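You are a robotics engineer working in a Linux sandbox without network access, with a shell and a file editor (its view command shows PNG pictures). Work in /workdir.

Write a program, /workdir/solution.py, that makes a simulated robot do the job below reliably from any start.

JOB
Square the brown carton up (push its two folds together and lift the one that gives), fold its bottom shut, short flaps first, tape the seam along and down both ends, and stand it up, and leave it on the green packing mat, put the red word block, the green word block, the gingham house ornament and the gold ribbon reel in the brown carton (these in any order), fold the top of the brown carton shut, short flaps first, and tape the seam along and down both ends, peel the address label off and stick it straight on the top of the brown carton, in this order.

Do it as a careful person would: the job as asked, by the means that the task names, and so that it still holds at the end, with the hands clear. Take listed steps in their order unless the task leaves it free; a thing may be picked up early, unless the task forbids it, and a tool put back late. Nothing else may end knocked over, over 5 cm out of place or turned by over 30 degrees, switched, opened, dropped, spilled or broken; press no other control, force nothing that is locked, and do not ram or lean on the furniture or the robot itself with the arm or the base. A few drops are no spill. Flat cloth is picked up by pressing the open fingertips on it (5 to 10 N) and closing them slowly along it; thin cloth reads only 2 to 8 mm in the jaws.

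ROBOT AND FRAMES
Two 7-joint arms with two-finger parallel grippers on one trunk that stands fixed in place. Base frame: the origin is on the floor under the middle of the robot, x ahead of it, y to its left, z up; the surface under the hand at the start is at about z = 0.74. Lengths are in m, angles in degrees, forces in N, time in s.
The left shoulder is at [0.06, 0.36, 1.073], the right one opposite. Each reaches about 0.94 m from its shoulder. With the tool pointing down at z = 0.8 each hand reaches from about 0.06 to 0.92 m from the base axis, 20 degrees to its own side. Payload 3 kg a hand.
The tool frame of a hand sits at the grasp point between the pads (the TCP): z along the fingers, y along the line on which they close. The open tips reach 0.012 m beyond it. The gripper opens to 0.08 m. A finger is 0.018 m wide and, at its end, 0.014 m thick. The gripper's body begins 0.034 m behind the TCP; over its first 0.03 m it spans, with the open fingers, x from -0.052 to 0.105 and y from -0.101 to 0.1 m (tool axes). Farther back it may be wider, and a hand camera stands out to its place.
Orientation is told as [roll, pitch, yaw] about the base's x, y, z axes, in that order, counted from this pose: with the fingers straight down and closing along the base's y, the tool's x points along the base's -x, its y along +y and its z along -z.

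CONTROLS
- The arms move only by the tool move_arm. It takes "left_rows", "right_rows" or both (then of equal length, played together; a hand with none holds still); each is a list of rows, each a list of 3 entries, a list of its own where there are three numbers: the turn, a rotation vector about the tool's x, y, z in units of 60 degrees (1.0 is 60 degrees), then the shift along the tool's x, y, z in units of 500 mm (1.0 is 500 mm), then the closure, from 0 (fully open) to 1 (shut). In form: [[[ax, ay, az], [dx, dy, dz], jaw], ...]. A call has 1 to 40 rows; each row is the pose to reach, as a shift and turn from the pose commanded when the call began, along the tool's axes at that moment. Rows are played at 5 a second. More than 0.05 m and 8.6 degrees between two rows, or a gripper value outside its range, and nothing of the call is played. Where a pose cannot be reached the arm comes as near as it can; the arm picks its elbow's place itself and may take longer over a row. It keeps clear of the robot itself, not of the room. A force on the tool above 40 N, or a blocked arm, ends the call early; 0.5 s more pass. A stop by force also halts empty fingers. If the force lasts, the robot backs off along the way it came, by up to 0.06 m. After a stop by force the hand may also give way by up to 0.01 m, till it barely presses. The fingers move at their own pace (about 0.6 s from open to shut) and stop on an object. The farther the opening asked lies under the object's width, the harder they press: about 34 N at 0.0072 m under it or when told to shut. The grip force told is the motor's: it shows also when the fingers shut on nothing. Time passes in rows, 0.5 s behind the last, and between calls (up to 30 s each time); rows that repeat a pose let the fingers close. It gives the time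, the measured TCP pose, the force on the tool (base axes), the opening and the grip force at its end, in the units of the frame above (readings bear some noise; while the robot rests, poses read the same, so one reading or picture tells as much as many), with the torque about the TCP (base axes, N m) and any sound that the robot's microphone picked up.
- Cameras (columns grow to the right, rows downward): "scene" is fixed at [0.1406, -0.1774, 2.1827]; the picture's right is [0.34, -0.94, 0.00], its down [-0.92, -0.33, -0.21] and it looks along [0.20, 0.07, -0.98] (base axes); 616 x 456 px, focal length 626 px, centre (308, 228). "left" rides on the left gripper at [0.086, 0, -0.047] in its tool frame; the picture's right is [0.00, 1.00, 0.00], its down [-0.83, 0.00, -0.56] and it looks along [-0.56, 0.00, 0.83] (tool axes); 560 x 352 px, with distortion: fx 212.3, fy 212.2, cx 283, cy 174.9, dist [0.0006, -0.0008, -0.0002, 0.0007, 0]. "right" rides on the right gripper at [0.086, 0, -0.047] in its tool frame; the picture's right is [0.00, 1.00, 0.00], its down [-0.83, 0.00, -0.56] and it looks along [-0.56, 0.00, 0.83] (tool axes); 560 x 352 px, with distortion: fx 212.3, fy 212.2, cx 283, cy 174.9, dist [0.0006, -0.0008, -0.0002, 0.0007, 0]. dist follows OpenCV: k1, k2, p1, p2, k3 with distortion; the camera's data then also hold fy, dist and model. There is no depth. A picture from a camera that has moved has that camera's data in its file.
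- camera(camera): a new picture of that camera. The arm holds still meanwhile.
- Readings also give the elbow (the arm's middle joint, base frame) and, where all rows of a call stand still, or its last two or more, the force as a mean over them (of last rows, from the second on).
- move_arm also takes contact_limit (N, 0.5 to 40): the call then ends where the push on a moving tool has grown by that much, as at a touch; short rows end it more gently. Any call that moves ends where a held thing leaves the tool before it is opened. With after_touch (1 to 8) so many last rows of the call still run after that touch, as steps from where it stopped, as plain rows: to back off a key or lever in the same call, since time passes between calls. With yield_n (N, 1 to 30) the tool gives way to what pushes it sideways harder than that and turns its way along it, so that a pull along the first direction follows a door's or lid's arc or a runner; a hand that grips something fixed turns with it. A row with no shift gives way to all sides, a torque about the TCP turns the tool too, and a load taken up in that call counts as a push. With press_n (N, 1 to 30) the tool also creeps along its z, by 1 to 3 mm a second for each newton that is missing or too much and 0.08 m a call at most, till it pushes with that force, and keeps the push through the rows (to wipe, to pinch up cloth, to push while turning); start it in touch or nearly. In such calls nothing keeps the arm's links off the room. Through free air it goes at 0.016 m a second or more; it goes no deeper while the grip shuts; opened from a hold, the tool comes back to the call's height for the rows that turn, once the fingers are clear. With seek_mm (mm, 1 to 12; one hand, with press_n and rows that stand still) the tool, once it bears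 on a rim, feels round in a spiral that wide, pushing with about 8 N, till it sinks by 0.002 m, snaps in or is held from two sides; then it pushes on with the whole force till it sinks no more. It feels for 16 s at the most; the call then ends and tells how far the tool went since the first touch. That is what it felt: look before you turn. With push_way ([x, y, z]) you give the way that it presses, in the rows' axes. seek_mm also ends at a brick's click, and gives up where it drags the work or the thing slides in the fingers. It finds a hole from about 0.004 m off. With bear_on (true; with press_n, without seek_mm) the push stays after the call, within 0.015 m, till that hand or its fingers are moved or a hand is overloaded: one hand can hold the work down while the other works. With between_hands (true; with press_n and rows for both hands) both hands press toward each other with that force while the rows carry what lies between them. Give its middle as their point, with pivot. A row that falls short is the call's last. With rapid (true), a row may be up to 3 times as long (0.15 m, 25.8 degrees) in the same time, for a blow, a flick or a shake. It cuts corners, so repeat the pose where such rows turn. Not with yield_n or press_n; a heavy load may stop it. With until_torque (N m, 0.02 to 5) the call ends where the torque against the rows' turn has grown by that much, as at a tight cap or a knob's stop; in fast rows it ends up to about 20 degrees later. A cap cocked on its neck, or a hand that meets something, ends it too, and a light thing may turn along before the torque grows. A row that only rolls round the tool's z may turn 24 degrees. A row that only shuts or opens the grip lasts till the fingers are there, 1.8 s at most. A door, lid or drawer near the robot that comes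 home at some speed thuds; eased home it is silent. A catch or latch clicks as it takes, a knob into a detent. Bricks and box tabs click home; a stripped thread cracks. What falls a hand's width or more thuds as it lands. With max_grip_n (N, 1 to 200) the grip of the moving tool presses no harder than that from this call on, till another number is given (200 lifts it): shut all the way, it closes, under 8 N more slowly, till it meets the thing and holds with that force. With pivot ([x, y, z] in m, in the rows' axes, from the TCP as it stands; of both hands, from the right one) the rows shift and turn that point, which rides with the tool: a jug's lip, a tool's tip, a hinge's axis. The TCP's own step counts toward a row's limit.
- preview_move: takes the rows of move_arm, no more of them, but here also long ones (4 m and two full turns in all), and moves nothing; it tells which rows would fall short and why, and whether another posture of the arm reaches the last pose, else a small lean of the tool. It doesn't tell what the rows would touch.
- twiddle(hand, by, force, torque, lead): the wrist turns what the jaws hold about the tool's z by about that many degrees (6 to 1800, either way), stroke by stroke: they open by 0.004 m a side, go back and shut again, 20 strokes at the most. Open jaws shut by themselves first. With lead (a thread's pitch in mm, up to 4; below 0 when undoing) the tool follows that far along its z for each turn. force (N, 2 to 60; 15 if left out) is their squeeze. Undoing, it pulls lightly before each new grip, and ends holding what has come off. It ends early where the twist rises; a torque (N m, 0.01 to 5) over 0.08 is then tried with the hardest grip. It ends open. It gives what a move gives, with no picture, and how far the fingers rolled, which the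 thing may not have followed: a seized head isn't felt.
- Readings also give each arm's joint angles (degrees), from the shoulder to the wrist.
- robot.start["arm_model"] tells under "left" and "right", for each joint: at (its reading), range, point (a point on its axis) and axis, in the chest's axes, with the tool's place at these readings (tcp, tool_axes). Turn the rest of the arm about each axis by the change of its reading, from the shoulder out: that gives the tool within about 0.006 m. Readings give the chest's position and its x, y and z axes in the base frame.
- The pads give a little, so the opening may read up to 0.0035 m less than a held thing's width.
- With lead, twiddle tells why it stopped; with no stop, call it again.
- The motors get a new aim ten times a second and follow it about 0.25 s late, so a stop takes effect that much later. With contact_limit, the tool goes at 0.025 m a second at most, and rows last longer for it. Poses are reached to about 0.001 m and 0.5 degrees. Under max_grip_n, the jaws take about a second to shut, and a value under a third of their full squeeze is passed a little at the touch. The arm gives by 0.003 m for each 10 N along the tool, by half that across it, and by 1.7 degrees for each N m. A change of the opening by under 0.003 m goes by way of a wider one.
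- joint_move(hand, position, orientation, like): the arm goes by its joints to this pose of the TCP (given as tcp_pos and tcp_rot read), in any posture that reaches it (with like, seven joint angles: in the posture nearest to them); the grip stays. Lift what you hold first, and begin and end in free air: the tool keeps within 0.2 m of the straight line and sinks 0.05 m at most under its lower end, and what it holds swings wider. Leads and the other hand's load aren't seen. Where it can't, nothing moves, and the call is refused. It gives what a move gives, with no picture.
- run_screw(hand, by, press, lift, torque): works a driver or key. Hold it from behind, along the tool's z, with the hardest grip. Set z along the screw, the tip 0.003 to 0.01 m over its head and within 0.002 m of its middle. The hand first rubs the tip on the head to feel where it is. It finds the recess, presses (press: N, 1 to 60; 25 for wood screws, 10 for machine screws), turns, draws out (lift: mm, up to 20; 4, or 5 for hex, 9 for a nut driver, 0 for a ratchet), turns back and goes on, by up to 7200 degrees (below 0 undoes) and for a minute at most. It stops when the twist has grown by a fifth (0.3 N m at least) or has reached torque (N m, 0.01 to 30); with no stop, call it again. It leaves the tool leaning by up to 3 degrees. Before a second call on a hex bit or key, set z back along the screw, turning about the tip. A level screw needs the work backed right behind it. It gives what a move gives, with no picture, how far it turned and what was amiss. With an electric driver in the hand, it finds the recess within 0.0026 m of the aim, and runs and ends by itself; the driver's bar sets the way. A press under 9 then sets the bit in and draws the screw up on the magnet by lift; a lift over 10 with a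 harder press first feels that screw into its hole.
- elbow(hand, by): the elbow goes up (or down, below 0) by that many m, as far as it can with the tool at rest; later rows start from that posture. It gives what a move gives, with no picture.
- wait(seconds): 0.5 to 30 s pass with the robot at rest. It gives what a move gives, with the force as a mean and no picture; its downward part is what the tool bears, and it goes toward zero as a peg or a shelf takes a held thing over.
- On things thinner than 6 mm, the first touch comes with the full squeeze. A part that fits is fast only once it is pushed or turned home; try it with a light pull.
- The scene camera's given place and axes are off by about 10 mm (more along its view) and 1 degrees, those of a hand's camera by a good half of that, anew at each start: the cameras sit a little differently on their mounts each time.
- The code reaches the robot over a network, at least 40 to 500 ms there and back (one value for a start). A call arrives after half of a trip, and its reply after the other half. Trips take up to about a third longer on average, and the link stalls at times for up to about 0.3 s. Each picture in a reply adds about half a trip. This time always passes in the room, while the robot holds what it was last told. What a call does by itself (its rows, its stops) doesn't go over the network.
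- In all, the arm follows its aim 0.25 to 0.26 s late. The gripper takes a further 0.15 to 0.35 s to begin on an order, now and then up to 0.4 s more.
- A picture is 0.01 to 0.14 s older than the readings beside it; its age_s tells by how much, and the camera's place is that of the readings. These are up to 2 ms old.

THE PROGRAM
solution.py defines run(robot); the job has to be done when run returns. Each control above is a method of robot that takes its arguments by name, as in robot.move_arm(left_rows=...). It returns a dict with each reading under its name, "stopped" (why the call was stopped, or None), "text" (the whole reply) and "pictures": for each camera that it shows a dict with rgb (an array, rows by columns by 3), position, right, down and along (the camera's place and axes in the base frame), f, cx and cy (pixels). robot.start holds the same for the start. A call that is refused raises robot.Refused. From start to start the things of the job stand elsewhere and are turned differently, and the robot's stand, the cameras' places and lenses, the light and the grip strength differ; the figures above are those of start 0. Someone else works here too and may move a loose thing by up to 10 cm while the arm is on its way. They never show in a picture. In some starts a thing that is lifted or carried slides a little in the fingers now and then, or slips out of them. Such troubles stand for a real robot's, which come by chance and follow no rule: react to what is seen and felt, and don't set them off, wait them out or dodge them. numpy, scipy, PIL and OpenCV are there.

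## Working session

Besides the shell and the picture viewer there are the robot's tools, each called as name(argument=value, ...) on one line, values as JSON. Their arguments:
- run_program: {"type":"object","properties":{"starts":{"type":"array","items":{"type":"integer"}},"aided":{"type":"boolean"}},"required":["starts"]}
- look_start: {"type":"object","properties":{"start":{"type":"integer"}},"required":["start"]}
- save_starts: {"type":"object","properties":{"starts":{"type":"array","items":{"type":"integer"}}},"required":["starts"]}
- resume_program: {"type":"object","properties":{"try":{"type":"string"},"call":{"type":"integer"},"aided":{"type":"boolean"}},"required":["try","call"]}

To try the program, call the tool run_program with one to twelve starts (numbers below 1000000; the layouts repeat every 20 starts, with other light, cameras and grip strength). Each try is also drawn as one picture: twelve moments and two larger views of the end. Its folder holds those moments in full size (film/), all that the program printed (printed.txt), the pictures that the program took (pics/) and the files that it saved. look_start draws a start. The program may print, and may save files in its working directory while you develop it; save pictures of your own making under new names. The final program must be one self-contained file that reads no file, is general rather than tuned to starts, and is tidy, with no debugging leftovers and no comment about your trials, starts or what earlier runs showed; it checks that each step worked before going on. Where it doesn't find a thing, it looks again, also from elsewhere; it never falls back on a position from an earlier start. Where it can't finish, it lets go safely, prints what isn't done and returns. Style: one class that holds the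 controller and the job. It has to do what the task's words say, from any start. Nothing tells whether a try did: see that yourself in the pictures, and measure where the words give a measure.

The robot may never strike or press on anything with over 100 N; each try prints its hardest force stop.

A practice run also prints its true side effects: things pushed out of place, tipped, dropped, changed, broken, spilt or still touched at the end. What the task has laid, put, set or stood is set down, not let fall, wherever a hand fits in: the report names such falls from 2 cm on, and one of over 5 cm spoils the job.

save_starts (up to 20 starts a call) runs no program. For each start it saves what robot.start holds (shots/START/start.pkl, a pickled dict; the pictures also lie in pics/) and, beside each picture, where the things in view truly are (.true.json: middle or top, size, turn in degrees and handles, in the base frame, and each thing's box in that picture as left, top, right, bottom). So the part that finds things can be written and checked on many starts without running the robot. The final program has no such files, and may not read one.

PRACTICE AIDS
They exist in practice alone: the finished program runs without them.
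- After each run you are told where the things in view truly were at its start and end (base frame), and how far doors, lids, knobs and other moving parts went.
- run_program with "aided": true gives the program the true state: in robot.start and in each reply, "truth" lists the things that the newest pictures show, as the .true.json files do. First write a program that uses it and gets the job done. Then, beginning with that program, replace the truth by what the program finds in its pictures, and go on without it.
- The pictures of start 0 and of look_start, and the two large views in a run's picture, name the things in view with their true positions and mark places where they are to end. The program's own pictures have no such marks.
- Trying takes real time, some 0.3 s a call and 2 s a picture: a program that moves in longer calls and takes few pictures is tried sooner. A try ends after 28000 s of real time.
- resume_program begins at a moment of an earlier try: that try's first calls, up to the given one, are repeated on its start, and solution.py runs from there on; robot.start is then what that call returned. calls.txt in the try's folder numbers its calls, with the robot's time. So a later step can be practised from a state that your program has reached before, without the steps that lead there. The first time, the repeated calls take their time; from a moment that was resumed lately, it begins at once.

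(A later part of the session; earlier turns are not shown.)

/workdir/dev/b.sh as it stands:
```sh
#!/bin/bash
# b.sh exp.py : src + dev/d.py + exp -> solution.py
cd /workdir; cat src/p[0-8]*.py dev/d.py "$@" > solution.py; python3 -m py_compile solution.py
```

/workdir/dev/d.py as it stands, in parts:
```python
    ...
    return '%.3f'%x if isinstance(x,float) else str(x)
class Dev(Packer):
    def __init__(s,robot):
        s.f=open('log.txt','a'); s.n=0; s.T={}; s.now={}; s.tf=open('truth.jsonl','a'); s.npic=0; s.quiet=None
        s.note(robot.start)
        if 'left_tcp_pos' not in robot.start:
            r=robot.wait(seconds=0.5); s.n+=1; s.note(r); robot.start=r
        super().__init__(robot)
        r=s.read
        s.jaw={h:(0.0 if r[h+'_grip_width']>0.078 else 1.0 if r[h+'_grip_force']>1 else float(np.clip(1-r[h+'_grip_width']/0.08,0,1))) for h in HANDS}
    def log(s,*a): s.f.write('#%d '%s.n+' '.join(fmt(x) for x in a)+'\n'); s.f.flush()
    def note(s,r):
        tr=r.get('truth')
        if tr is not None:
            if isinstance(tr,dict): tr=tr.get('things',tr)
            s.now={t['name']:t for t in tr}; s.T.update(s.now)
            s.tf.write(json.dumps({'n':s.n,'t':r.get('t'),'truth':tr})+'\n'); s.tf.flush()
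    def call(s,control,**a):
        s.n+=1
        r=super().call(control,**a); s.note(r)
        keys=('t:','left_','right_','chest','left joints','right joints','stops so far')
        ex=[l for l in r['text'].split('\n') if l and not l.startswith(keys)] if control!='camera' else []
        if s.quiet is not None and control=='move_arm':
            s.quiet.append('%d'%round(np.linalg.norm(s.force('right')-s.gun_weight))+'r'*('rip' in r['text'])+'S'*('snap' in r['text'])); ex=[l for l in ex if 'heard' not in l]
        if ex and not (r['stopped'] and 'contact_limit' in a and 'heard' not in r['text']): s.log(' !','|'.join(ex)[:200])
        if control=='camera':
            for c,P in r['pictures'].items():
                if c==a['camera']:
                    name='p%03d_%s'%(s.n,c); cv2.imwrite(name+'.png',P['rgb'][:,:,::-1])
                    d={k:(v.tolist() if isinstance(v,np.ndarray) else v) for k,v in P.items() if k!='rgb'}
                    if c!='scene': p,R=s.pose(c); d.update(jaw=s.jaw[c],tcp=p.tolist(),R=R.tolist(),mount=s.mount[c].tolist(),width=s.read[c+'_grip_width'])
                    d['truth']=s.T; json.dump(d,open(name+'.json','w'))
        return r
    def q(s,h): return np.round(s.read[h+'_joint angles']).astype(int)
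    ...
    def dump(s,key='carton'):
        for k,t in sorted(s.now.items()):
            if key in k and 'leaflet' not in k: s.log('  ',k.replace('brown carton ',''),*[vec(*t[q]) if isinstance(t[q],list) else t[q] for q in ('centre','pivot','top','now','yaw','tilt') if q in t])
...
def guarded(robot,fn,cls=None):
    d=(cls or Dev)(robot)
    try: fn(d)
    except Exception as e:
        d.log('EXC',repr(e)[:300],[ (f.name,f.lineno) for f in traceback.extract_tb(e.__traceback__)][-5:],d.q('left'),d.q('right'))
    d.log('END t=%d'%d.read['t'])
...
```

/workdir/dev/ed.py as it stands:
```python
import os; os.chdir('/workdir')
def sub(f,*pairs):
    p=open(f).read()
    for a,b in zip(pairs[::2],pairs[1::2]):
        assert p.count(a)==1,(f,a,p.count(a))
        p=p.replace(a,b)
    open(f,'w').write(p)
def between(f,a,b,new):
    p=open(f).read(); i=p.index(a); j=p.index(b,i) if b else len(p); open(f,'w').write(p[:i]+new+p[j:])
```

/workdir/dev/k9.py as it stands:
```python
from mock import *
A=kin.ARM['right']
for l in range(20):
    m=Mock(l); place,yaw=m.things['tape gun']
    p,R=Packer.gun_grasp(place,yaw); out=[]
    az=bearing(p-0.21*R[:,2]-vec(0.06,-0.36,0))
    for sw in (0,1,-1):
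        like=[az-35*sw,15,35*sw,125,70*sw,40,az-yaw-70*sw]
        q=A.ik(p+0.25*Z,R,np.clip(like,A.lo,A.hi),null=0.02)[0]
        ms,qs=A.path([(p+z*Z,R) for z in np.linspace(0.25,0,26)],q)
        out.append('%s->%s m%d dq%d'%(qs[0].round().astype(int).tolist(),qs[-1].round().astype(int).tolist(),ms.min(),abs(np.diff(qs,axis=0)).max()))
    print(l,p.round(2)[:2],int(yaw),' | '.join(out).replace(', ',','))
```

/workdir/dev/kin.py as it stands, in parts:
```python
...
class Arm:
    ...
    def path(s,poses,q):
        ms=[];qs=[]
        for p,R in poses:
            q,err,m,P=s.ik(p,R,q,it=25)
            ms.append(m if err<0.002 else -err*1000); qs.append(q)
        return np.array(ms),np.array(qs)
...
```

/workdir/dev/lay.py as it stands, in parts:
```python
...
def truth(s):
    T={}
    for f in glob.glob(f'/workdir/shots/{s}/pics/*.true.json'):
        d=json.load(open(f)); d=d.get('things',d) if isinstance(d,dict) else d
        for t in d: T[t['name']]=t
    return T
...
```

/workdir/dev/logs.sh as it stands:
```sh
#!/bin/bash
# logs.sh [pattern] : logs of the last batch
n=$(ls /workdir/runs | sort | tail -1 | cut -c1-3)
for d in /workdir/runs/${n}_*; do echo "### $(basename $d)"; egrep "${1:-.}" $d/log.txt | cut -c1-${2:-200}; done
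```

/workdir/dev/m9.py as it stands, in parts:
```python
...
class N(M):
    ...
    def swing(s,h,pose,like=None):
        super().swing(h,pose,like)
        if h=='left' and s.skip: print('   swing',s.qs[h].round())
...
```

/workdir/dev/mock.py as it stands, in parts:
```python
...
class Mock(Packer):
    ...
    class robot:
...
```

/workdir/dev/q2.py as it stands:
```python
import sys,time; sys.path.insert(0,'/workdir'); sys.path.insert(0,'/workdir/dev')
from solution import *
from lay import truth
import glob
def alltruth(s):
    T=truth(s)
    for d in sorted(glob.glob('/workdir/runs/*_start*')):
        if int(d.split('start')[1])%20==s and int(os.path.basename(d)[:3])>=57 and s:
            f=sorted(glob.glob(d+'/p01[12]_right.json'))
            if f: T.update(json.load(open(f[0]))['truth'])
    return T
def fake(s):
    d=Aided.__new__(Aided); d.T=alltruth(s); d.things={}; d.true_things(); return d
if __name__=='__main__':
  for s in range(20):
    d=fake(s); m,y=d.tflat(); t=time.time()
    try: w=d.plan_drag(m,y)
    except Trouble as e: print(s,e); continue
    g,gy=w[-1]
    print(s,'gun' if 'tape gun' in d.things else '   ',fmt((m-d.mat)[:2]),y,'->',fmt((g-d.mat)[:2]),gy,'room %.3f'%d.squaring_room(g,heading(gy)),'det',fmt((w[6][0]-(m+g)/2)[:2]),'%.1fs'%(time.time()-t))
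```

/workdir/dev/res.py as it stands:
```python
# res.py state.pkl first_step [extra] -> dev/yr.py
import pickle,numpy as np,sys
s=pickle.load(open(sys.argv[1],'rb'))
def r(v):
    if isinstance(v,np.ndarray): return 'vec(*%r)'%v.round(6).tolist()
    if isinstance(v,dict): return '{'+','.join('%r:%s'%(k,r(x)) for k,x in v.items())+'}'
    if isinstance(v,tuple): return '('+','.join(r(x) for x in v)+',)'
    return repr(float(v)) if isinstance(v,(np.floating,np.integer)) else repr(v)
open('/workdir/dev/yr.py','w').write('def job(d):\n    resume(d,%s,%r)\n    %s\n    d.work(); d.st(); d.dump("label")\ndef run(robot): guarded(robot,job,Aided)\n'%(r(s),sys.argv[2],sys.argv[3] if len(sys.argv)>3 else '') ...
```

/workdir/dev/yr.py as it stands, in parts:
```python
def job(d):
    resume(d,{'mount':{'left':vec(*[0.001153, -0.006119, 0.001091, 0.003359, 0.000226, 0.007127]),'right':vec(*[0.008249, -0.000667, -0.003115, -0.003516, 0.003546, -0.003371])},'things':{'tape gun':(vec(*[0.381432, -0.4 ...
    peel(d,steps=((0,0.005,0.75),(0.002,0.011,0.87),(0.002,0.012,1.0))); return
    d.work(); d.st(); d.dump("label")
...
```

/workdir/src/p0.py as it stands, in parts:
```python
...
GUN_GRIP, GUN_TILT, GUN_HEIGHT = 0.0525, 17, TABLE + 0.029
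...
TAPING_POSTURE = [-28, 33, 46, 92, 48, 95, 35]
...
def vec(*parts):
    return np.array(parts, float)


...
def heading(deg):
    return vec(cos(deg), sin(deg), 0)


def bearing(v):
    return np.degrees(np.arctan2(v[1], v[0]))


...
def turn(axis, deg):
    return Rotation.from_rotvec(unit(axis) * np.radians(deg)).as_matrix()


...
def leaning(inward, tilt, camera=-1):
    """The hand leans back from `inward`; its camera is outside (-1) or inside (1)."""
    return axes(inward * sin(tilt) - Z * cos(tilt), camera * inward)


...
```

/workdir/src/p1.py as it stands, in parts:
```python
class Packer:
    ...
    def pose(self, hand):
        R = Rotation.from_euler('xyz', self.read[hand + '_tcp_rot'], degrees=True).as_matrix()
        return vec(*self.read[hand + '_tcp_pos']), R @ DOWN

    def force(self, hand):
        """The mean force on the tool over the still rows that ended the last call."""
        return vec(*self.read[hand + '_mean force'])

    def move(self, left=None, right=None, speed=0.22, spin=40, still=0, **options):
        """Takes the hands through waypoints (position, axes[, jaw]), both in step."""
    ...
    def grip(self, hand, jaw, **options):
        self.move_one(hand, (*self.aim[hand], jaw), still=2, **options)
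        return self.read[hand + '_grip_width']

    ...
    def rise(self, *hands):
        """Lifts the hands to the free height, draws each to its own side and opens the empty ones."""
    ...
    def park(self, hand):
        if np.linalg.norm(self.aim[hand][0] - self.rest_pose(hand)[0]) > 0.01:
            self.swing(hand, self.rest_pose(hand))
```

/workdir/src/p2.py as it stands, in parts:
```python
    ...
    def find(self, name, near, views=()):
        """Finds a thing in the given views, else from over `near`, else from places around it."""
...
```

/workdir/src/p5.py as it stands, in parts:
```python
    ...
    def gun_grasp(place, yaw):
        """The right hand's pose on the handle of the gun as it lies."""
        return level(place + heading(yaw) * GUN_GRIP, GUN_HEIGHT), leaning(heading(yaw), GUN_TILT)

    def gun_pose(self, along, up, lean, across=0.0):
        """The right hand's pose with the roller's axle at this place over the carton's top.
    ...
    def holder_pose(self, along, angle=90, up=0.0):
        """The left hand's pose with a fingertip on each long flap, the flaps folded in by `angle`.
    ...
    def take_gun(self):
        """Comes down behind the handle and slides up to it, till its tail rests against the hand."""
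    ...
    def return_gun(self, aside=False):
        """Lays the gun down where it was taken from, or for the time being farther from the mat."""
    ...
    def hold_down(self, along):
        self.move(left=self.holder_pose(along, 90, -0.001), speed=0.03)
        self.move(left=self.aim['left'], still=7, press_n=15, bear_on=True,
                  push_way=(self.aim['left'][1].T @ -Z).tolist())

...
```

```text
truly, at the start (base frame, m): brown carton middle [0.505, -0.078, 0.742], turned -66.0 degrees; green packing mat top [0.516, -0.085, 0.74], turned -90.0 degrees; red word block middle [0.397, 0.192, 0.758], turned 143.0 degrees; green word block middle [0.397, 0.37, 0.758], turned 133.0 degrees; gingham house ornament middle [0.5, 0.166, 0.751], turned 4.0 degrees; gold ribbon reel middle [0.507, 0.303, 0.754], turned -47.0 degrees; address label middle [0.702, 0.217, 0.815], turned -126.0 degrees; brown carton back top flap middle [0.647, -0.18, 0.751], turned to 0.0 degrees (shut 90.0, open 0.0); brown carton back wall middle [0.565, -0.215, 0.751], turned to 178.0 degrees (shut 90.0, open 0.0); label feeder middle [0.733, 0.195, 0.777], turned -126.0 degrees; brown carton front top flap middle [0.586, -0.042, 0.742], turned to 0.0 degrees (shut 90.0, open 0.0); brown carton left top flap middle [0.568, -0.012, 0.748], turned to 0.0 degrees (shut 90.0, open 0.0); brown carton left wall middle [0.491, -0.046, 0.748], turned to 2.0 degrees (shut 90.0, open 0.0); brown carton back bottom flap middle [0.484, -0.251, 0.751], turned to 0.0 degrees (shut 90.0, open 0.0); brown carton front bottom flap middle [0.424, -0.114, 0.742], turned to 0.0 degrees (shut 90.0, open 0.0); brown carton left bottom flap middle [0.413, -0.08, 0.748], turned to 0.0 degrees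 (shut 90.0, open 0.0)
truly, at the end (base frame, m): brown carton middle [0.505, -0.078, 0.742], turned -66.0 degrees; green packing mat top [0.516, -0.085, 0.74], turned -90.0 degrees; red word block middle [0.397, 0.192, 0.758], turned 143.0 degrees; green word block middle [0.397, 0.37, 0.758], turned 133.0 degrees; gingham house ornament middle [0.5, 0.166, 0.751], turned 4.0 degrees; gold ribbon reel middle [0.507, 0.303, 0.754], turned -47.0 degrees; address label middle [0.702, 0.217, 0.815], turned -126.0 degrees; brown carton back top flap middle [0.647, -0.18, 0.751], turned to 0.0 degrees (shut 90.0, open 0.0); brown carton back wall middle [0.565, -0.215, 0.751], turned to 178.0 degrees (shut 90.0, open 0.0); label feeder middle [0.733, 0.195, 0.777], turned -126.0 degrees; brown carton front top flap middle [0.586, -0.042, 0.742], turned to 0.0 degrees (shut 90.0, open 0.0); brown carton left top flap middle [0.568, -0.012, 0.748], turned to 0.0 degrees (shut 90.0, open 0.0); brown carton left wall middle [0.491, -0.046, 0.748], turned to 2.0 degrees (shut 90.0, open 0.0); brown carton back bottom flap middle [0.484, -0.251, 0.751], turned to 0.0 degrees (shut 90.0, open 0.0); brown carton front bottom flap middle [0.424, -0.114, 0.742], turned to 0.0 degrees (shut 90.0, open 0.0); brown carton left bottom flap middle [0.413, -0.08, 0.748], turned to 0.0 degrees (shut 90.0, open 0.0)
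truly, parts that move: brown carton back top flap turns from 90 (shut) to 0 (open) degrees: 0 at the start, 0 to 0 on the way, 0 at the end; brown carton back wall turns from 90 (shut) to 0 (open) degrees: 178 at the start, 178 to 178 on the way, 178 at the end; brown carton front top flap turns from 90 (shut) to 0 (open) degrees: 0 at the start, 0 to 0 on the way, 0 at the end; brown carton left top flap turns from 90 (shut) to 0 (open) degrees: 0 at the start, 0 to 0 on the way, 0 at the end; brown carton left wall turns from 90 (shut) to 0 (open) degrees: 2 at the start, 2 to 2 on the way, 2 at the end; brown carton back bottom flap turns from 90 (shut) to 0 (open) degrees: 0 at the start, 0 to 0 on the way, 0 at the end; brown carton front bottom flap turns from 90 (shut) to 0 (open) degrees: 0 at the start, 0 to 0 on the way, 0 at the end; brown carton left bottom flap turns from 90 (shut) to 0 (open) degrees: 0 at the start, 0 to 0 on the way, 0 at the end

start 209: the program ran to its end; ended at 6 s after 2 calls; force stops 0; side effects: none; picture: runs/073_start209/film.png
truly, at the start (base frame, m): brown carton middle [0.625, -0.002, 0.742], turned -91.0 degrees; green packing mat top [0.516, -0.085, 0.74], turned -90.0 degrees; red word block middle [0.438, 0.134, 0.758], turned -152.0 degrees; brown carton inside top [0.58, -0.002, 0.818], turned -91.0 degrees; green word block middle [0.446, 0.38, 0.758], turned 58.0 degrees; gingham house ornament middle [0.552, 0.314, 0.751], turned -9.0 degrees; gold ribbon reel middle [0.391, 0.261, 0.754], turned -7.0 degrees; address label middle [0.693, 0.223, 0.815], turned -82.0 degrees; brown carton back wall middle [0.623, -0.152, 0.751], turned to 178.0 degrees (shut 90.0, open 0.0); brown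 carton back top flap middle [0.712, -0.153, 0.751], turned to 0.0 degrees (shut 90.0, open 0.0); brown carton back bottom flap middle [0.534, -0.151, 0.751], turned to 0.0 degrees (shut 90.0, open 0.0); label feeder middle [0.731, 0.228, 0.777], turned -82.0 degrees; carton leaflet middle [0.885, -0.192, 0.873], turned -106.0 degrees; brown carton left wall middle [0.625, 0.033, 0.748], turned to 2.0 degrees (shut 90.0, open 0.0); brown carton front top flap middle [0.713, -0.003, 0.742], turned to 0.0 degrees (shut 90.0, open 0.0); brown carton left top flap middle [0.71, 0.032, 0.748], turned to 0.0 degrees (shut 90.0, open 0.0)
truly, at the end (base frame, m): brown carton middle [0.625, -0.002, 0.742], turned -91.0 degrees; green packing mat top [0.516, -0.085, 0.74], turned -90.0 degrees; red word block middle [0.438, 0.134, 0.758], turned -152.0 degrees; brown carton inside top [0.58, -0.002, 0.818], turned -91.0 degrees; green word block middle [0.446, 0.38, 0.758], turned 58.0 degrees; gingham house ornament middle [0.552, 0.314, 0.751], turned -9.0 degrees; gold ribbon reel middle [0.391, 0.261, 0.754], turned -7.0 degrees; address label middle [0.693, 0.223, 0.815], turned -82.0 degrees; brown carton back wall middle [0.623, -0.152, 0.751], turned to 178.0 degrees (shut 90.0, open 0.0); brown carton back top flap middle [0.712, -0.153, 0.751], turned to 0.0 degrees (shut 90.0, open 0.0); brown carton back bottom flap middle [0.534, -0.151, 0.751], turned to 0.0 degrees (shut 90.0, open 0.0); label feeder middle [0.731, 0.228, 0.777], turned -82.0 degrees; carton leaflet middle [0.885, -0.192, 0.873], turned -106.0 degrees; brown carton left wall middle [0.625, 0.033, 0.748], turned to 2.0 degrees (shut 90.0, open 0.0); brown carton front top flap middle [0.713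, -0.003, 0.742], turned to 0.0 degrees (shut 90.0, open 0.0); brown carton left top flap middle [0.71, 0.032, 0.748], turned to 0.0 degrees (shut 90.0, open 0.0)
truly, parts that move: brown carton back wall turns from 90 (shut) to 0 (open) degrees: 178 at the start, 178 to 178 on the way, 178 at the end; brown carton back top flap turns from 90 (shut) to 0 (open) degrees: 0 at the start, 0 to 0 on the way, 0 at the end; brown carton back bottom flap turns from 90 (shut) to 0 (open) degrees: 0 at the start, 0 to 0 on the way, 0 at the end; brown carton left wall turns from 90 (shut) to 0 (open) degrees: 2 at the start, 2 to 2 on the way, 2 at the end; brown carton front top flap turns from 90 (shut) to 0 (open) degrees: 0 at the start, 0 to 0 on the way, 0 at the end; brown carton left top flap turns from 90 (shut) to 0 (open) degrees: 0 at the start, 0 to 0 on the way, 0 at the end

start 210: the program ran to its end; ended at 5 s after 2 calls; force stops 0; side effects: none; picture: runs/073_start210/film.png
truly, at the start (base frame, m): brown carton middle [0.549, -0.182, 0.742], turned 6.0 degrees; green packing mat top [0.566, -0.185, 0.74], turned -90.0 degrees; red word block middle [0.475, 0.095, 0.758], turned 58.0 degrees; brown carton inside top [0.554, -0.226, 0.818], turned 6.0 degrees; green word block middle [0.484, 0.217, 0.758], turned 165.0 degrees; gingham house ornament middle [0.595, 0.064, 0.751], turned 74.0 degrees; gold ribbon reel middle [0.602, 0.153, 0.754], turned 19.0 degrees; address label middle [0.726, 0.142, 0.815], turned -93.0 degrees; label feeder middle [0.764, 0.14, 0.777], turned -93.0 degrees; brown carton left bottom flap middle [0.524, -0.27, 0.748], turned to 0.0 degrees (shut 90.0, open 0.0); brown carton front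 bottom flap middle [0.559, -0.27, 0.742], turned to 0.0 degrees (shut 90.0, open 0.0); brown carton left wall middle [0.514, -0.186, 0.748], turned to 2.0 degrees (shut 90.0, open 0.0); brown carton back bottom flap middle [0.708, -0.254, 0.751], turned to 0.0 degrees (shut 90.0, open 0.0); red tape gun middle [0.586, -0.529, 0.769], turned 17.0 degrees; brown carton back wall middle [0.698, -0.166, 0.751], turned to 178.0 degrees (shut 90.0, open 0.0); brown carton left top flap middle [0.505, -0.101, 0.748], turned to 0.0 degrees (shut 90.0, open 0.0)
truly, at the end (base frame, m): brown carton middle [0.549, -0.182, 0.742], turned 6.0 degrees; green packing mat top [0.566, -0.185, 0.74], turned -90.0 degrees; red word block middle [0.475, 0.095, 0.758], turned 58.0 degrees; brown carton inside top [0.554, -0.226, 0.818], turned 6.0 degrees; green word block middle [0.484, 0.217, 0.758], turned 165.0 degrees; gingham house ornament middle [0.595, 0.064, 0.751], turned 74.0 degrees; gold ribbon reel middle [0.602, 0.153, 0.754], turned 19.0 degrees; address label middle [0.726, 0.142, 0.815], turned -93.0 degrees; brown carton left bottom flap middle [0.524, -0.27, 0.748], turned to 0.0 degrees (shut 90.0, open 0.0); label feeder middle [0.764, 0.14, 0.777], turned -93.0 degrees; brown carton front bottom flap middle [0.559, -0.27, 0.742], turned to 0.0 degrees (shut 90.0, open 0.0); brown carton left wall middle [0.514, -0.186, 0.748], turned to 2.0 degrees (shut 90.0, open 0.0); brown carton back bottom flap middle [0.708, -0.254, 0.751], turned to 0.0 degrees (shut 90.0, open 0.0); red tape gun middle [0.586, -0.529, 0.769], turned 17.0 degrees; brown carton back wall middle [0.698, -0.166, 0.751], turned to 178.0 degrees (shut 90.0, open 0.0); brown carton left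 top flap middle [0.505, -0.101, 0.748], turned to 0.0 degrees (shut 90.0, open 0.0)
truly, parts that move: brown carton left bottom flap turns from 90 (shut) to 0 (open) degrees: 0 at the start, 0 to 0 on the way, 0 at the end; brown carton front bottom flap turns from 90 (shut) to 0 (open) degrees: 0 at the start, 0 to 0 on the way, 0 at the end; brown carton left wall turns from 90 (shut) to 0 (open) degrees: 2 at the start, 2 to 2 on the way, 2 at the end; brown carton back bottom flap turns from 90 (shut) to 0 (open) degrees: 0 at the start, 0 to 0 on the way, 0 at the end; brown carton back wall turns from 90 (shut) to 0 (open) degrees: 178 at the start, 178 to 178 on the way, 178 at the end; brown carton left top flap turns from 90 (shut) to 0 (open) degrees: 0 at the start, 0 to 0 on the way, 0 at the end
```

```bash
cd /workdir; dev/logs.sh '^#[0-9]+ [0-9]' 60 | paste - -
```

```text
### 073_start121	#2 16.700 16.500 16.400
### 073_start200	#2 27.000 27.400 27.300
### 073_start201	#2 23.700 23.300 22.900
### 073_start202	#2 22.400 21.700 22.000
### 073_start203	#2 21.800 21.500 22.000
### 073_start204	#2 33.700 33.900 33.700
### 073_start205	#2 18.900 14.900 19.300
### 073_start206	#2 19.200 20.400 19.300
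### 073_start207	#2 33.300 30.400 33.400
### 073_start208	#2 12.700 16.200 12.100
### 073_start209	#2 27.300 25.500 26.800
### 073_start210	#2 15.700 16.300 16.400
```

```bash
cd /workdir; ls runs/071_start121/state*; python3 - <<'E'
import json
for l in open('runs/071_start121/truth.jsonl'):
    d=json.loads(l)
    if d['n'] in (257,258,259,268,290):
        for t in d['truth']:
            if 'gun' in t['name'] or 'tape' in t['name']: print(d['n'],{k:v for k,v in t.items() if k!='box'})
E
cat dev/mock.py | head -70
```

```text
runs/071_start121/state_015_survey.pkl
runs/071_start121/state_164_square_up.pkl
runs/071_start121/state_196_turn_bottom_up.pkl
runs/071_start121/state_248_fold_shut.pkl
257 {'name': 'red tape gun', 'centre': [0.49, -0.55, 0.769], 'size': [0.307, 0.125, 0.058], 'yaw': -6.0, 'tilt': 0, 'foot_top_z': [0.74, 0.798], 'handles': [[0.395, -0.557, 0.769]]}
258 {'name': 'red tape gun', 'centre': [0.49, -0.55, 0.769], 'size': [0.307, 0.125, 0.058], 'yaw': -6.0, 'tilt': 0, 'foot_top_z': [0.74, 0.798], 'handles': [[0.395, -0.558, 0.769]]}
259 {'name': 'red tape gun', 'centre': [0.487, -0.55, 0.803], 'size': [0.307, 0.125, 0.058], 'yaw': -6.0, 'tilt': 0, 'foot_top_z': [0.774, 0.832], 'handles': [[0.392, -0.558, 0.803]]}
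268 {'name': 'red tape gun', 'centre': [0.694, -0.016, 1.045], 'size': [0.307, 0.125, 0.058], 'yaw': 57.0, 'tilt': 91, 'foot_top_z': [0.887, 1.202], 'handles': [[0.677, -0.03, 1.137]]}
290 {'name': 'red tape gun', 'centre': [0.661, -0.039, 1.029], 'size': [0.307, 0.125, 0.058], 'yaw': 38.0, 'tilt': 90, 'foot_top_z': [0.867, 1.191], 'handles': [[0.635, -0.059, 1.118]]}
import sys; sys.path.insert(0,'/workdir'); sys.path.insert(0,'/workdir/dev')
import kin
from solution import *
from q2 import alltruth
K=np.linspace(0,1,8)[:,None]
def links(h,q):
    t,R,P,A=kin.ARM[h].fk(q); e=P[1]+A[2]*np.sign(A[2]@(P[3]-P[1]))*0.316; f=P[4]-A[4]*np.sign(A[4]@(P[4]-P[3]))*0.3
    segs=[(P[1],P[1]+(e-P[1])*0.8),(P[3]-0.05*A[3],P[3]+0.05*A[3]),(f,P[4]),(P[4]-0.04*A[5],P[4]+0.04*A[5]),(t-R[:,2]*0.12,t-R[:,2]*0.25)]
    return np.vstack([a+K*(b-a) for a,b in segs])
BOX=np.array([(x,y,z) for x in(-.025,.025) for y in np.linspace(-.102,.102,9) for z in(-.037,-.1)])
class Mock(Packer):
    def __init__(s,lay):
        s.T=alltruth(lay); s.things={}; Dev.true_things(s); s.sounds=''; s.centre=None
        if 'tape gun' not in s.things: s.things['tape gun']=(s.mat+vec(-0.04,-0.32,0),5)
        s.qs={h:kin.ARM[h].q0.copy() for h in HANDS}; s.aim={h:s.rest_pose(h) for h in HANDS}; s.jaw={h:0. for h in HANDS}; s.read={}
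        s.rep={}; s.stage('init'); s.skip=()
        for h in HANDS: s.swing(h,s.aim[h])
    def stage(s,n): 
        s.cur=s.rep.setdefault(n,dict(m=99,c=1,a=1,hh=1))
        if n!='init' and n[0]!='+': s.park('left'); s.park('right')
    def pose(s,h): return s.aim[h]
    def force(s,h): return s.u*SIDE[h]*5
    def check(s,hs):
        c=s.cur
        for h in hs:
            q,err,m,P=kin.ARM[h].ik(*s.aim[h],s.qs[h],it=10,null=0.1)
            if err>0.002: q,err,m,P=kin.ARM[h].ik(*s.aim[h],q,it=40,null=0.1)
            s.qs[h]=q; m=m if err<0.002 else -err*1000
            if m<c['m']: c['m']=m; c['q']=h[0]+str(np.round(q).astype(int).tolist())+fmt(s.aim[h][0])+str([(f.name,f.lineno) for f in traceback.extract_stack() if 'solution' in f.filename and f.name not in('move','swing','move_one','move_both','work','look','hover')][-2:])
            pts=hand_points(*s.aim[h],s.jaw[h])
            for k,v in s.things.items():
                if k in s.skip: continue
                d=clearance(pts,{k:v})
                if d<c['c']: c['c']=d; c['w']=h[0]+':'+k.split()[-1]
            d=pts[:len(HAND_HULL),2].min()-TABLE
            if d<c['c']: c['c']=d; c['w']=h[0]+':table'
        c['a']=min(c['a'],np.linalg.norm(links('left',s.qs['left'])[:,None]-links('right',s.qs['right'])[None],axis=-1).min())
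        a,b=[np.vstack([hand_points(*s.aim[h],s.jaw[h]),s.aim[h][0]+BOX@s.aim[h][1].T]) for h in HANDS]
        c['hh']=min(c['hh'],np.linalg.norm(a[:,None]-b[None],axis=-1).min())
    def play(s,rows,opt):
        n=len(next(iter(rows.values())))
        for i in sorted(set(range(2,n,3))|{n-1}):
            for h in rows: s.aim[h],s.jaw[h]=rows[h][i][:2],rows[h][i][2]
            s.check(rows)
        return {'stopped':'x' if 'contact_limit' in opt else None}
    class robot:
        class Refused(Exception): pass
    def call(s,control,**a):
        if control=='joint_move':
            h=a['hand']; R=Rotation.from_euler('xyz',a['orientation'],degrees=True).as_matrix()@DOWN
            A=kin.ARM[h]; q,err=A.ik(vec(*a['position']),R,np.clip(a['like'],A.lo,A.hi),null=0.02)[:2]
            if err>0.002: q=min([o[0] for o in A.sols(vec(*a['position']),R)]+[q+1000],key=lambda q:np.linalg.norm(q-a['like']))
            s.qs[h]=q; s.aim[h]=(vec(*a['position']),R); s.check([h])
        return {'stopped':None}
def report(fn,lays=range(20)):
    import multiprocessing as mp
    global FN; FN=fn
    with mp.Pool(2) as p: R=p.map(one,list(lays))
    for l,r in zip(lays,R):
        if len(r)<10: print('SHORT',l)
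    for st in max(R,key=len):
        if st=='init': continue
        rs=[(l,r[st]) for l,r in zip(lays,R) if st in r]
        f=lambda k,n,g:' '.join(g(l,r) for l,r in sorted(rs,key=lambda x:x[1][k])[:n])
        w=min(rs,key=lambda x:x[1]['m'])[1]
        print('%-8s'%st,'joint',f('m',3,lambda l,r:'%d:%.0f'%(l,r['m'])),w.get('q'),'| clr',f('c',3,lambda l,r:'%d:%.0f%s'%(l,r['c']*1000,r.get('w'))),'| arm',f('a',1,lambda l,r:'%d:%.0f'%(l,r['a']*1000)),'| hand',f('hh',1,lambda l,r:'%d:%.0f'%(l,r['hh']*1000)))
def one(l):
    m=Mock(l); FN(m); return m.rep
```

```bash
cd /workdir/dev; OMP_NUM_THREADS=1 python3 k9.py | cut -c1-260
```

```text
0 [ 0.46 -0.55] 24 [-34,-18,5,149,24,41,-70]->[-22,23,2,142,78,11,-121] m21 dq3 | [-65,-22,36,148,38,46,-80]->[-32,24,11,143,74,8,-119] m21 dq4 | [13,-25,-43,150,-5,38,-49]->[17,29,-37,141,90,27,-124] m19 dq7
1 [ 0.45 -0.49] -8 [-20,-27,2,160,7,31,-16]->[-48,28,36,156,38,-22,-48] m10 dq16 | [-58,-35,42,157,42,40,-41]->[-112,-59,114,149,115,47,-82] m15 dq6 | [22,-36,-44,158,-36,37,14]->[74,-60,-116,149,-114,40,59] m14 dq4
2 [ 0.56 -0.47] -3 [-14,-9,1,143,6,30,-14]->[-7,30,4,134,73,-2,-74] m27 dq7 | [-50,-12,38,143,19,31,-23]->[-25,31,2,136,-59,-6,39] m27 dq4 | [26,-12,-39,143,-9,30,-4]->[31,36,-34,132,92,17,-81] m27 dq6
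3 [ 0.56 -0.6 ] 16 [-34,0,6,130,19,39,-57]->[-23,32,1,127,54,13,-90] m40 dq2 | [-57,0,29,130,19,39,-57]->[-36,33,12,129,37,8,-78] m39 dq2 | [-1,0,-26,130,19,39,-57]->[-4,34,-18,124,69,21,-99] m41 dq2
4 [ 0.58 -0.5 ] 5 [-19,-4,3,137,12,32,-30]->[-4,32,-4,129,68,6,-79] m33 dq5 | [-49,-5,33,137,16,33,-33]->[-31,32,14,137,-1,-3,-25] m29 dq1 | [17,-5,-33,137,6,31,-26]->[19,36,-27,128,83,17,-86] m34 dq3
5 [ 0.46 -0.5 ] 20 [-27,-23,5,154,22,38,-58]->[-17,23,4,143,92,7,-124] m16 dq5 | [-60,-28,38,152,42,45,-73]->[-25,23,13,143,91,4,-124] m17 dq6 | [19,-31,-44,155,-16,36,-31]->[75,-60,-119,145,-101,33,18] m16 dq8
6 [ 0.47 -0.49] -10 [-19,-24,1,157,6,30,-13]->[20,28,-26,141,111,10,-101] m13 dq15 | [-58,-30,42,155,38,37,-35]->[-114,-61,114,146,114,48,-78] m17 dq12 | [22,-31,-43,155,-32,35,14]->[77,-61,-116,146,-112,41,60] m17 dq5
7 [ 0.48 -0.4 ] 5 [-8,-25,2,158,8,30,-17]->[33,27,-26,142,112,10,-105] m12 dq13 | [-46,-32,42,156,41,39,-40]->[-102,-58,115,148,114,46,-83] m17 dq5 | [34,-33,-44,157,-33,35,12]->[88,-61,-116,147,-112,41,57] m16 dq4
8 [ 0.57 -0.42] 21 [-11,-7,4,140,16,33,-40]->[7,30,-6,132,75,9,-93] m30 dq4 | [-43,-9,35,140,23,35,-46]->[-23,30,19,139,29,-3,-58] m30 dq2 | [30,-9,-37,140,5,32,-33]->[29,34,-28,131,86,20,-97] m31 dq4
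9 [ 0.48 -0.34] 3 [2,-25,0,158,1,30,-1]->[-5,24,9,157,12,-19,-12] m11 dq2 | [-38,-33,43,156,38,37,-28]->[-94,-57,116,147,113,42,-72] m16 dq4 | [41,-32,-42,156,-36,36,25]->[95,-63,-114,148,-114,46,68] m15 dq10
10 [ 0.55 -0.56] 17 [-29,-5,5,136,19,37,-55]->[-15,30,-2,130,65,12,-96] m34 dq3 | [-56,-5,33,136,23,38,-58]->[-31,30,13,133,47,5,-84] m34 dq4 | [10,-6,-33,136,14,36,-51]->[6,33,-24,129,78,21,-103] m35 dq3
11 [ 0.55 -0.51] 6 [-21,-9,3,142,14,32,-35]->[-1,30,-8,132,80,8,-92] m28 dq5 | [-54,-11,36,141,24,34,-42]->[-33,30,19,140,32,-5,-56] m28 dq3 | [20,-11,-39,142,0,31,-25]->[22,34,-31,132,89,19,-95] m29 dq5
12 [ 0.55 -0.41] -20 [-4,-12,-1,146,-9,30,21]->[7,29,-16,144,-21,-9,36] m23 dq2 | [-46,-16,41,146,12,30,7]->[8,29,-18,143,-34,-9,47] m23 dq7 | [31,-15,-38,145,-25,32,33]->[6,30,-1,140,56,-8,-31] m24 dq5
13 [ 0.48 -0.5 ] 5 [-23,-21,4,154,16,32,-37]->[0,25,-9,140,101,8,-112] m17 dq7 | [-58,-26,39,152,39,39,-53]->[-15,25,5,139,101,2,-116] m17 dq11 | [22,-28,-44,153,-21,33,-10]->[78,-60,-118,143,-106,36,39] m18 dq9
14 [ 0.48 -0.45] 5 [-15,-24,3,157,12,31,-27]->[15,25,-16,141,108,8,-111] m14 dq9 | [-52,-30,41,154,40,39,-47]->[-110,-59,114,147,113,49,-89] m17 dq13 | [28,-31,-44,156,-28,34,1]->[82,-60,-117,145,-110,38,49] m17 dq4
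15 [ 0.48 -0.45] 5 [-15,-24,3,157,12,31,-27]->[15,25,-16,141,108,8,-111] m14 dq9 | [-52,-30,41,154,40,39,-47]->[-110,-59,114,147,113,49,-89] m17 dq13 | [28,-31,-44,156,-28,34,1]->[82,-60,-117,145,-110,38,49] m17 dq4
16 [ 0.52 -0.56] -5 [-27,-11,3,144,12,31,-29]->[-5,30,-10,133,85,7,-92] m26 dq6 | [-61,-13,37,143,24,33,-38]->[-39,29,19,142,29,-7,-48] m25 dq2 | [15,-14,-40,144,-6,30,-16]->[19,35,-34,133,93,19,-92] m26 dq6
17 [ 0.48 -0.47] -11 [-15,-22,1,156,3,29,-6]->[-35,28,28,151,43,-19,-45] m14 dq8 | [-55,-29,42,154,35,35,-29]->[-111,-61,115,145,113,46,-73] m18 dq12 | [25,-29,-43,154,-32,34,19]->[81,-62,-116,145,-112,43,64] m17 dq9
18 [ 0.48 -0.51] -10 [-22,-20,2,153,7,30,-16]->[9,28,-18,138,105,7,-99] m17 dq10 | [-60,-25,41,152,34,35,-35]->[-17,27,-13,149,-44,-16,26] m16 dq10 | [20,-26,-43,152,-26,32,8]->[78,-61,-117,142,-109,40,56] m18 dq13
19 [ 0.58 -0.5 ] 5 [-19,-4,3,137,12,32,-30]->[-4,32,-4,129,68,6,-79] m33 dq5 | [-49,-5,33,137,16,33,-33]->[-31,32,14,137,-1,-3,-25] m29 dq1 | [17,-5,-33,137,6,31,-26]->[19,36,-27,128,83,17,-86] m34 dq3
```

```bash
cd /workdir; python3 - <<'E'
import sys; sys.path.insert(0,'dev')
from ed import *
sub('dev/d.py',"""        r=super().call(control,**a); s.note(r)
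""","""        if a.get('max_grip_n')==200 and s.weak: a['max_grip_n']=s.weak
        try: r=super().call(control,**a)
        except s.robot.Refused as e: s.log('  refusal',str(e)[:220]); raise
        s.note(r)
""","""class Dev(Packer):
""","""class Dev(Packer):
    weak=None
    def twist(s):
        t=s.now.get('red tape gun')
        if not t: return 'x'
        p,R=s.pose('right'); G=R@leaning(X,GUN_TILT).T; h=G.T@(vec(*t['handles'][0])-p); c=G.T@(vec(*t['centre'])-p); d=c-h
        return 'tw%.0f sag%.0f sl%.0f'%(np.degrees(np.arctan2(d[1],d[0]))-10.5,np.degrees(np.arctan2(d[2],d[0])),-1000*(h[0]+GUN_GRIP))
""","""+'r'*('rip' in r['text'])+""","""+'r'*('heard: rip' in r['text'])+""")
E
python3 dev/res.py runs/071_start121/state_248_fold_shut.pkl "tape its bottom"; python3 - <<'E'
s=open('/workdir/dev/yr.py').read().split('\n')[1]
open('/workdir/dev/s121.txt','w').write(s)
open('/workdir/dev/y8.py','w').write('def job(d):\n'+s+'''
    d.weak=12
    d.take_gun(); d.log('taken',d.twist(),d.read['right_grip_width'],d.read['right_grip_force'],d.gun_posture,d.q('right'))
    self=d
    u, w = self.u, np.cross(Z, self.u)
    p, R, jaw = self.holder_pose(0.072, 44, 0.045)
    self.swing('left', (p - 0.17 * w + 0.03 * Z, R))
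    self.move(right=[self.gun_pose(0.1, 0.09, 35), self.gun_pose(-0.155, 0.12, 30)])
    d.log('moved',d.twist(),d.read['right_grip_width'])
    self.swing('right', self.aim['right'], TAPING_POSTURE)
    self.move(right=[self.gun_pose(-0.16, 0.02, 12), self.gun_pose(-0.15, -0.02, 3)], still=8)
    self.gun_weight = self.force('right')
    self.move(left=[(p - 0.07 * w, R, jaw), (p, R), self.holder_pose(0.072, 44, 0.012)], speed=0.12)
    self.move(left=[self.holder_pose(0.072, angle) for angle in range(44, 90, 7)], speed=0.02)
    self.hold_down(0.072)
    self.move(right=self.gun_pose(-0.145, -0.047, 3), speed=0.1)
    def go(up,out,tw):
        p,R=self.gun_pose(-out,up,3)
        self.move(right=(p,turn(w,-tw)@R),speed=0.03,spin=15,still=4)
        f=self.force('right')-self.gun_weight
        d.log('up%.0f out%.0f T%.1f F%.1f fz%.1f M%.2f w%.1f'%(up*1000,out*1000,tw,f@-u,f[2],vec(*d.read['right_ft_torque'])@w,d.read['right_grip_width']*1000),d.twist())
    up=-0.05
    for out in (0.134,0.128,0.125,0.123): go(up,out,0)
    tw=0
    for k in range(18):
        up+=0.002; tw+=0.5 if k<4 else 1.5 if k<8 else 3; go(up,0.123,tw)
        if (self.force('right')-self.gun_weight)@-u>5.5: break
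    for k in range(5):
        tw=max(tw-5,0); go(up,0.123,tw)
    go(up,0.14,0); d.call('wait',seconds=3); go(up,0.14,0)
    go(0.025,0.14,0); go(0.025,0.09,0)
    self.move(left=self.holder_pose(0.072, 90, 0.03), speed=0.05)
    self.move(right=self.gun_pose(-0.1,0.15,3),speed=0.08); self.rise('left'); self.park('left')
    self.move(right=self.gun_pose(0.1,0.12,50)); d.log('lean50',d.twist(),d.read['right_grip_width'])
    d.return_gun(); d.log('returned',d.gun_posture,d.q('right')); d.dump('gun')
    for k in range(2):
        self.find('tape gun', self.things['tape gun'][0])
        p, R = self.gun_grasp(*self.things['tape gun'])
        az=bearing(p-0.21*R[:,2]-vec(0.06,-0.36,0)); yaw=self.things['tape gun'][1]
        self.swing('right', (p + 0.13 * Z, R), [az+40,20,-40,141,90,27,az-yaw-90] if k else None); d.log('over',d.q('right'))
        ahead = heading(self.things['tape gun'][1])
        self.move(right=(p - 0.016 * ahead + 0.05 * Z, R, 0.3), speed=0.15)
        self.move(right=(p - 0.016 * ahead, R), contact_limit=6)
        self.move(right=(p + 0.002 * ahead, R), speed=0.02)
        self.grip('right', 1.0, max_grip_n=200); d.log('grip',d.q('right'),d.twist())
        for z in (0.03,0.08,0.13,0.18,0.25,0.33,0.18,0.13,0.08,0.03,0):
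            self.move(right=(p+z*Z,R),speed=0.04); d.log(z,d.q('right'),d.twist())
        self.grip('right',0.3); self.move(right=(p+0.13*Z,R)); self.move(right=(p+0.2*Z,R,0.))
def run(robot): guarded(robot,job,Aided)
''')
E
dev/b.sh dev/y8.py; python3 -c "import solution"
```

```text
(no output)
```

resume_program(try="071_start121", call=248, aided=true)

```text
start 121: the program ran to its end; ended at 745 s after 104 calls; force stops 0; side effects: none; picture: runs/074_start121/film.png
truly, at the start (base frame, m): green packing mat top [0.466, -0.185, 0.74], turned -90.0 degrees; red word block middle [0.34, 0.088, 0.758], turned -98.0 degrees; brown carton inside top [0.354, -0.174, 0.818], turned -73.0 degrees; green word block middle [0.342, 0.201, 0.758], turned 87.0 degrees; gingham house ornament middle [0.513, 0.034, 0.751], turned -8.0 degrees; gold ribbon reel middle [0.44, 0.174, 0.754], turned -46.0 degrees; address label middle [0.633, 0.122, 0.815], turned -73.0 degrees; brown carton back top flap middle [0.526, -0.278, 0.751], turned to 0.0 degrees (shut 90.0, open 0.0); brown carton back wall middle [0.441, -0.304, 0.751], turned to 178.0 degrees (shut 90.0, open 0.0); brown carton front top flap middle [0.482, -0.135, 0.742], turned to 0.0 degrees (shut 90.0, open 0.0); brown carton left top flap middle [0.468, -0.102, 0.748], turned to 0.0 degrees (shut 90.0, open 0.0); brown carton left wall middle [0.386, -0.127, 0.748], turned to 2.0 degrees (shut 90.0, open 0.0); label feeder middle [0.669, 0.133, 0.777], turned -73.0 degrees; brown carton back bottom flap middle [0.356, -0.33, 0.751], turned to 0.0 degrees (shut 90.0, open 0.0); brown carton front bottom flap middle [0.312, -0.187, 0.742], turned to 0.0 degrees (shut 90.0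, open 0.0); brown carton left bottom flap middle [0.305, -0.152, 0.748], turned to 0.0 degrees (shut 90.0, open 0.0)
truly, at the end (base frame, m): brown carton middle [0.505, -0.071, 0.866], turned -148.0 degrees; red word block middle [0.34, 0.088, 0.758], turned -98.0 degrees; brown carton inside top [0.546, -0.136, 0.911], turned -148.0 degrees; green word block middle [0.342, 0.201, 0.758], turned 87.0 degrees; gingham house ornament middle [0.515, 0.037, 0.751], turned -3.0 degrees; gold ribbon reel middle [0.44, 0.174, 0.754], turned -46.0 degrees; address label middle [0.633, 0.122, 0.815], turned -73.0 degrees; red tape gun middle [0.507, -0.48, 0.769], turned -5.0 degrees; brown carton right wall middle [0.45, -0.197, 0.866], turned to 88.7 degrees (shut 90.0, open 0.0); brown carton right bottom flap middle [0.483, -0.177, 0.912], turned to 91.4 degrees (shut 90.0, open 0.0); brown carton back wall middle [0.584, -0.203, 0.866], turned to 91.3 degrees (shut 90.0, open 0.0); brown carton back bottom flap middle [0.564, -0.17, 0.918], turned to 89.2 degrees (shut 90.0, open 0.0); brown carton right top flap middle [0.45, -0.197, 0.782], turned to 0.0 degrees (shut 90.0, open 0.0); brown carton back top flap middle [0.584, -0.202, 0.778], turned to 0.3 degrees (shut 90.0, open 0.0); brown carton front bottom flap middle [0.525, -0.103, 0.917], turned to 89.7 degrees (shut 90.0, open 0.0); label feeder middle [0.669, 0.133, 0.777], turned -73.0 degrees
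truly, parts that move: brown carton back top flap turns from 90 (shut) to 0 (open) degrees: 0 at the start, -0.1 to 1.3 on the way, 0.3 at the end; brown carton back wall turns from 90 (shut) to 0 (open) degrees: 178 at the start, 45 to 178 on the way, 91.3 at the end; brown carton front top flap turns from 90 (shut) to 0 (open) degrees: 0 at the start, 0 to 1.7 on the way, 1.7 at the end; brown carton left top flap turns from 90 (shut) to 0 (open) degrees: 0 at the start, 0 to 0.2 on the way, 0.1 at the end; brown carton left wall turns from 90 (shut) to 0 (open) degrees: 2 at the start, 2 to 135 on the way, 88.7 at the end; brown carton back bottom flap turns from 90 (shut) to 0 (open) degrees: 0 at the start, -85.9 to 90.4 on the way, 89.2 at the end; brown carton front bottom flap turns from 90 (shut) to 0 (open) degrees: 0 at the start, -84.5 to 90.4 on the way, 89.7 at the end; brown carton left bottom flap turns from 90 (shut) to 0 (open) degrees: 0 at the start, 0 to 154.8 on the way, 91.6 at the end
```

```bash
cd /workdir; dev/logs.sh . 200
```

```text
### 074_start121
#2   gun True 0.78 [0.449,-0.554] -10 err [1.,-2.,1.]
#5   gun True 0.77 [0.447,-0.554] -9 err [-1.,-2.,1.]
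#11 taken tw0 sag-1 sl1 0.022 12.300 [-33.9, 21.5, 15.1, 145.5, 41.8, -4.0, -52.7] [-26,-20,1,141,7,43,-21]
#13 moved tw-0 sag-2 sl2 0.022
#21 up-50 out134 T0.0 F-0.0 fz0.2 M-0.08 w21.9 tw0 sag-1 sl2
#22 up-50 out128 T0.0 F1.5 fz0.2 M0.20 w21.9 tw1 sag-1 sl1
#23 up-50 out125 T0.0 F2.4 fz0.1 M0.40 w22.0 tw1 sag-1 sl2
#24 up-50 out123 T0.0 F2.7 fz0.2 M0.38 w22.3 tw1 sag-1 sl1
#25 up-48 out123 T0.5 F2.5 fz0.0 M0.39 w22.4 tw2 sag-1 sl2
#26 up-46 out123 T1.0 F2.6 fz-0.1 M0.37 w22.4 tw1 sag-1 sl2
#27 up-44 out123 T1.5 F2.1 fz-0.0 M0.43 w23.0 tw2 sag-1 sl2
#28 up-42 out123 T2.0 F2.6 fz-0.2 M0.41 w23.1 tw3 sag-1 sl1
#29 up-40 out123 T3.5 F2.6 fz0.0 M0.33 w23.7 tw6 sag-0 sl0
#30 up-38 out123 T5.0 F2.9 fz0.0 M0.41 w23.8 tw6 sag-0 sl0
#31 up-36 out123 T6.5 F2.9 fz0.4 M0.46 w24.5 tw7 sag1 sl0
#32 up-34 out123 T8.0 F3.1 fz-0.1 M0.43 w25.0 tw9 sag1 sl-1
#33  ! heard: rip
#33 up-32 out123 T11.0 F3.4 fz0.1 M0.55 w26.1 tw12 sag1 sl-2
#34 up-30 out123 T14.0 F3.4 fz-0.0 M0.51 w27.3 tw15 sag2 sl-3
#35 up-28 out123 T17.0 F3.7 fz0.6 M0.61 w28.7 tw18 sag3 sl-5
#36 up-26 out123 T20.0 F4.1 fz0.3 M0.58 w30.2 tw20 sag4 sl-6
#37 up-24 out123 T23.0 F4.6 fz0.2 M0.67 w31.6 tw23 sag4 sl-8
#38 up-22 out123 T26.0 F4.8 fz0.5 M0.73 w32.8 tw26 sag5 sl-10
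#39 up-20 out123 T29.0 F4.9 fz0.0 M0.85 w34.3 tw29 sag5 sl-11
#40 up-18 out123 T32.0 F5.7 fz0.7 M0.94 w36.1 tw31 sag7 sl-14
#41 up-18 out123 T27.0 F1.4 fz-0.0 M0.20 w34.5 tw29 sag8 sl-14
#42 up-18 out123 T22.0 F1.5 fz0.3 M0.18 w31.5 tw23 sag7 sl-14
#43 up-18 out123 T17.0 F1.4 fz0.6 M0.19 w28.7 tw18 sag8 sl-13
#44 up-18 out123 T12.0 F1.3 fz0.2 M0.17 w26.3 tw13 sag8 sl-13
#45 up-18 out123 T7.0 F0.8 fz0.1 M0.13 w24.7 tw8 sag7 sl-13
#46 up-18 out140 T0.0 F0.3 fz0.2 M-0.11 w22.2 tw-0 sag7 sl-15
#48 up-18 out140 T0.0 F-0.2 fz0.2 M-0.09 w22.2 tw-0 sag7 sl-15
#49 up25 out140 T0.0 F-0.3 fz0.2 M-0.09 w22.2 tw-0 sag7 sl-15
#50 up25 out90 T0.0 F-0.2 fz1.4 M-0.11 w22.2 tw0 sag8 sl-16
#51  ! heard: rip
#52  ! heard: snap
#55 lean50 tw-2 sag7 sl-16 0.022
#62 returned [-33.9, 21.5, 15.1, 145.5, 41.8, -4.0, -52.7] [-68,-34,40,151,41,46,-49]
#62    red tape gun [0.51,-0.48,0.769] -6.000 0
#64   gun True 0.77 [0.415,-0.488] -5 err [-0.,-2.,0.]
#65 over [-30,-4,16,160,26,8,-34]
#69 grip [-52,32,42,149,56,-21,-69] tw0 sag-0 sl2
#70 0.030 [-48,23,39,151,61,-14,-70] tw0 sag-1 sl2
#71 0.080 [-22,8,12,156,52,0,-56] tw0 sag-1 sl2
#72 0.130 [-20,-4,6,160,23,8,-32] tw0 sag-1 sl3
#73 0.180 [-24,-14,7,160,16,17,-25] tw0 sag-1 sl3
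#74 0.250 [-23,-24,5,157,11,31,-21] tw0 sag-0 sl3
#75 0.330 [-24,-31,5,150,9,45,-19] tw0 sag-1 sl3
#76 0.180 [-20,-13,3,160,14,17,-24] tw0 sag-1 sl3
#77 0.130 [-16,-4,0,160,22,7,-30] tw0 sag-1 sl2
#78 0.080 [-15,7,6,156,54,0,-58] tw-0 sag-1 sl2
#79 0.030 [-51,25,44,149,72,-16,-81] tw0 sag-1 sl3
#80 0 [-57,35,48,148,62,-24,-77] tw0 sag-2 sl2
#85   gun True 0.76 [0.413,-0.488] -5 err [0.,-1.,1.]
#86 over [-32,-4,18,160,28,8,-36]
#90 grip [-56,35,46,148,60,-23,-75] tw0 sag-0 sl2
#91 0.030 [-49,24,41,150,68,-15,-77] tw-1 sag-0 sl2
#92 0.080 [-21,7,11,156,54,0,-58] tw0 sag-1 sl2
#93 0.130 [-20,-4,5,160,23,8,-32] tw0 sag-1 sl3
#94 0.180 [-24,-14,7,160,16,17,-26] tw0 sag-0 sl2
#95 0.250 [-25,-24,7,157,13,31,-23] tw0 sag-1 sl2
#96 0.330 [-26,-31,6,150,10,45,-21] tw0 sag-1 sl2
#97 0.180 [-22,-14,5,160,15,17,-25] tw0 sag-1 sl3
#98 0.130 [-17,-4,2,161,22,7,-32] tw0 sag-1 sl2
#99 0.080 [-16,7,7,156,54,0,-58] tw0 sag-0 sl3
#100 0.030 [-29,21,22,141,106,-7,-112] tw0 sag-1 sl3
#101 0 [-14,25,5,137,120,-1,-125] tw0 sag-1 sl3
#104 END t=744
```

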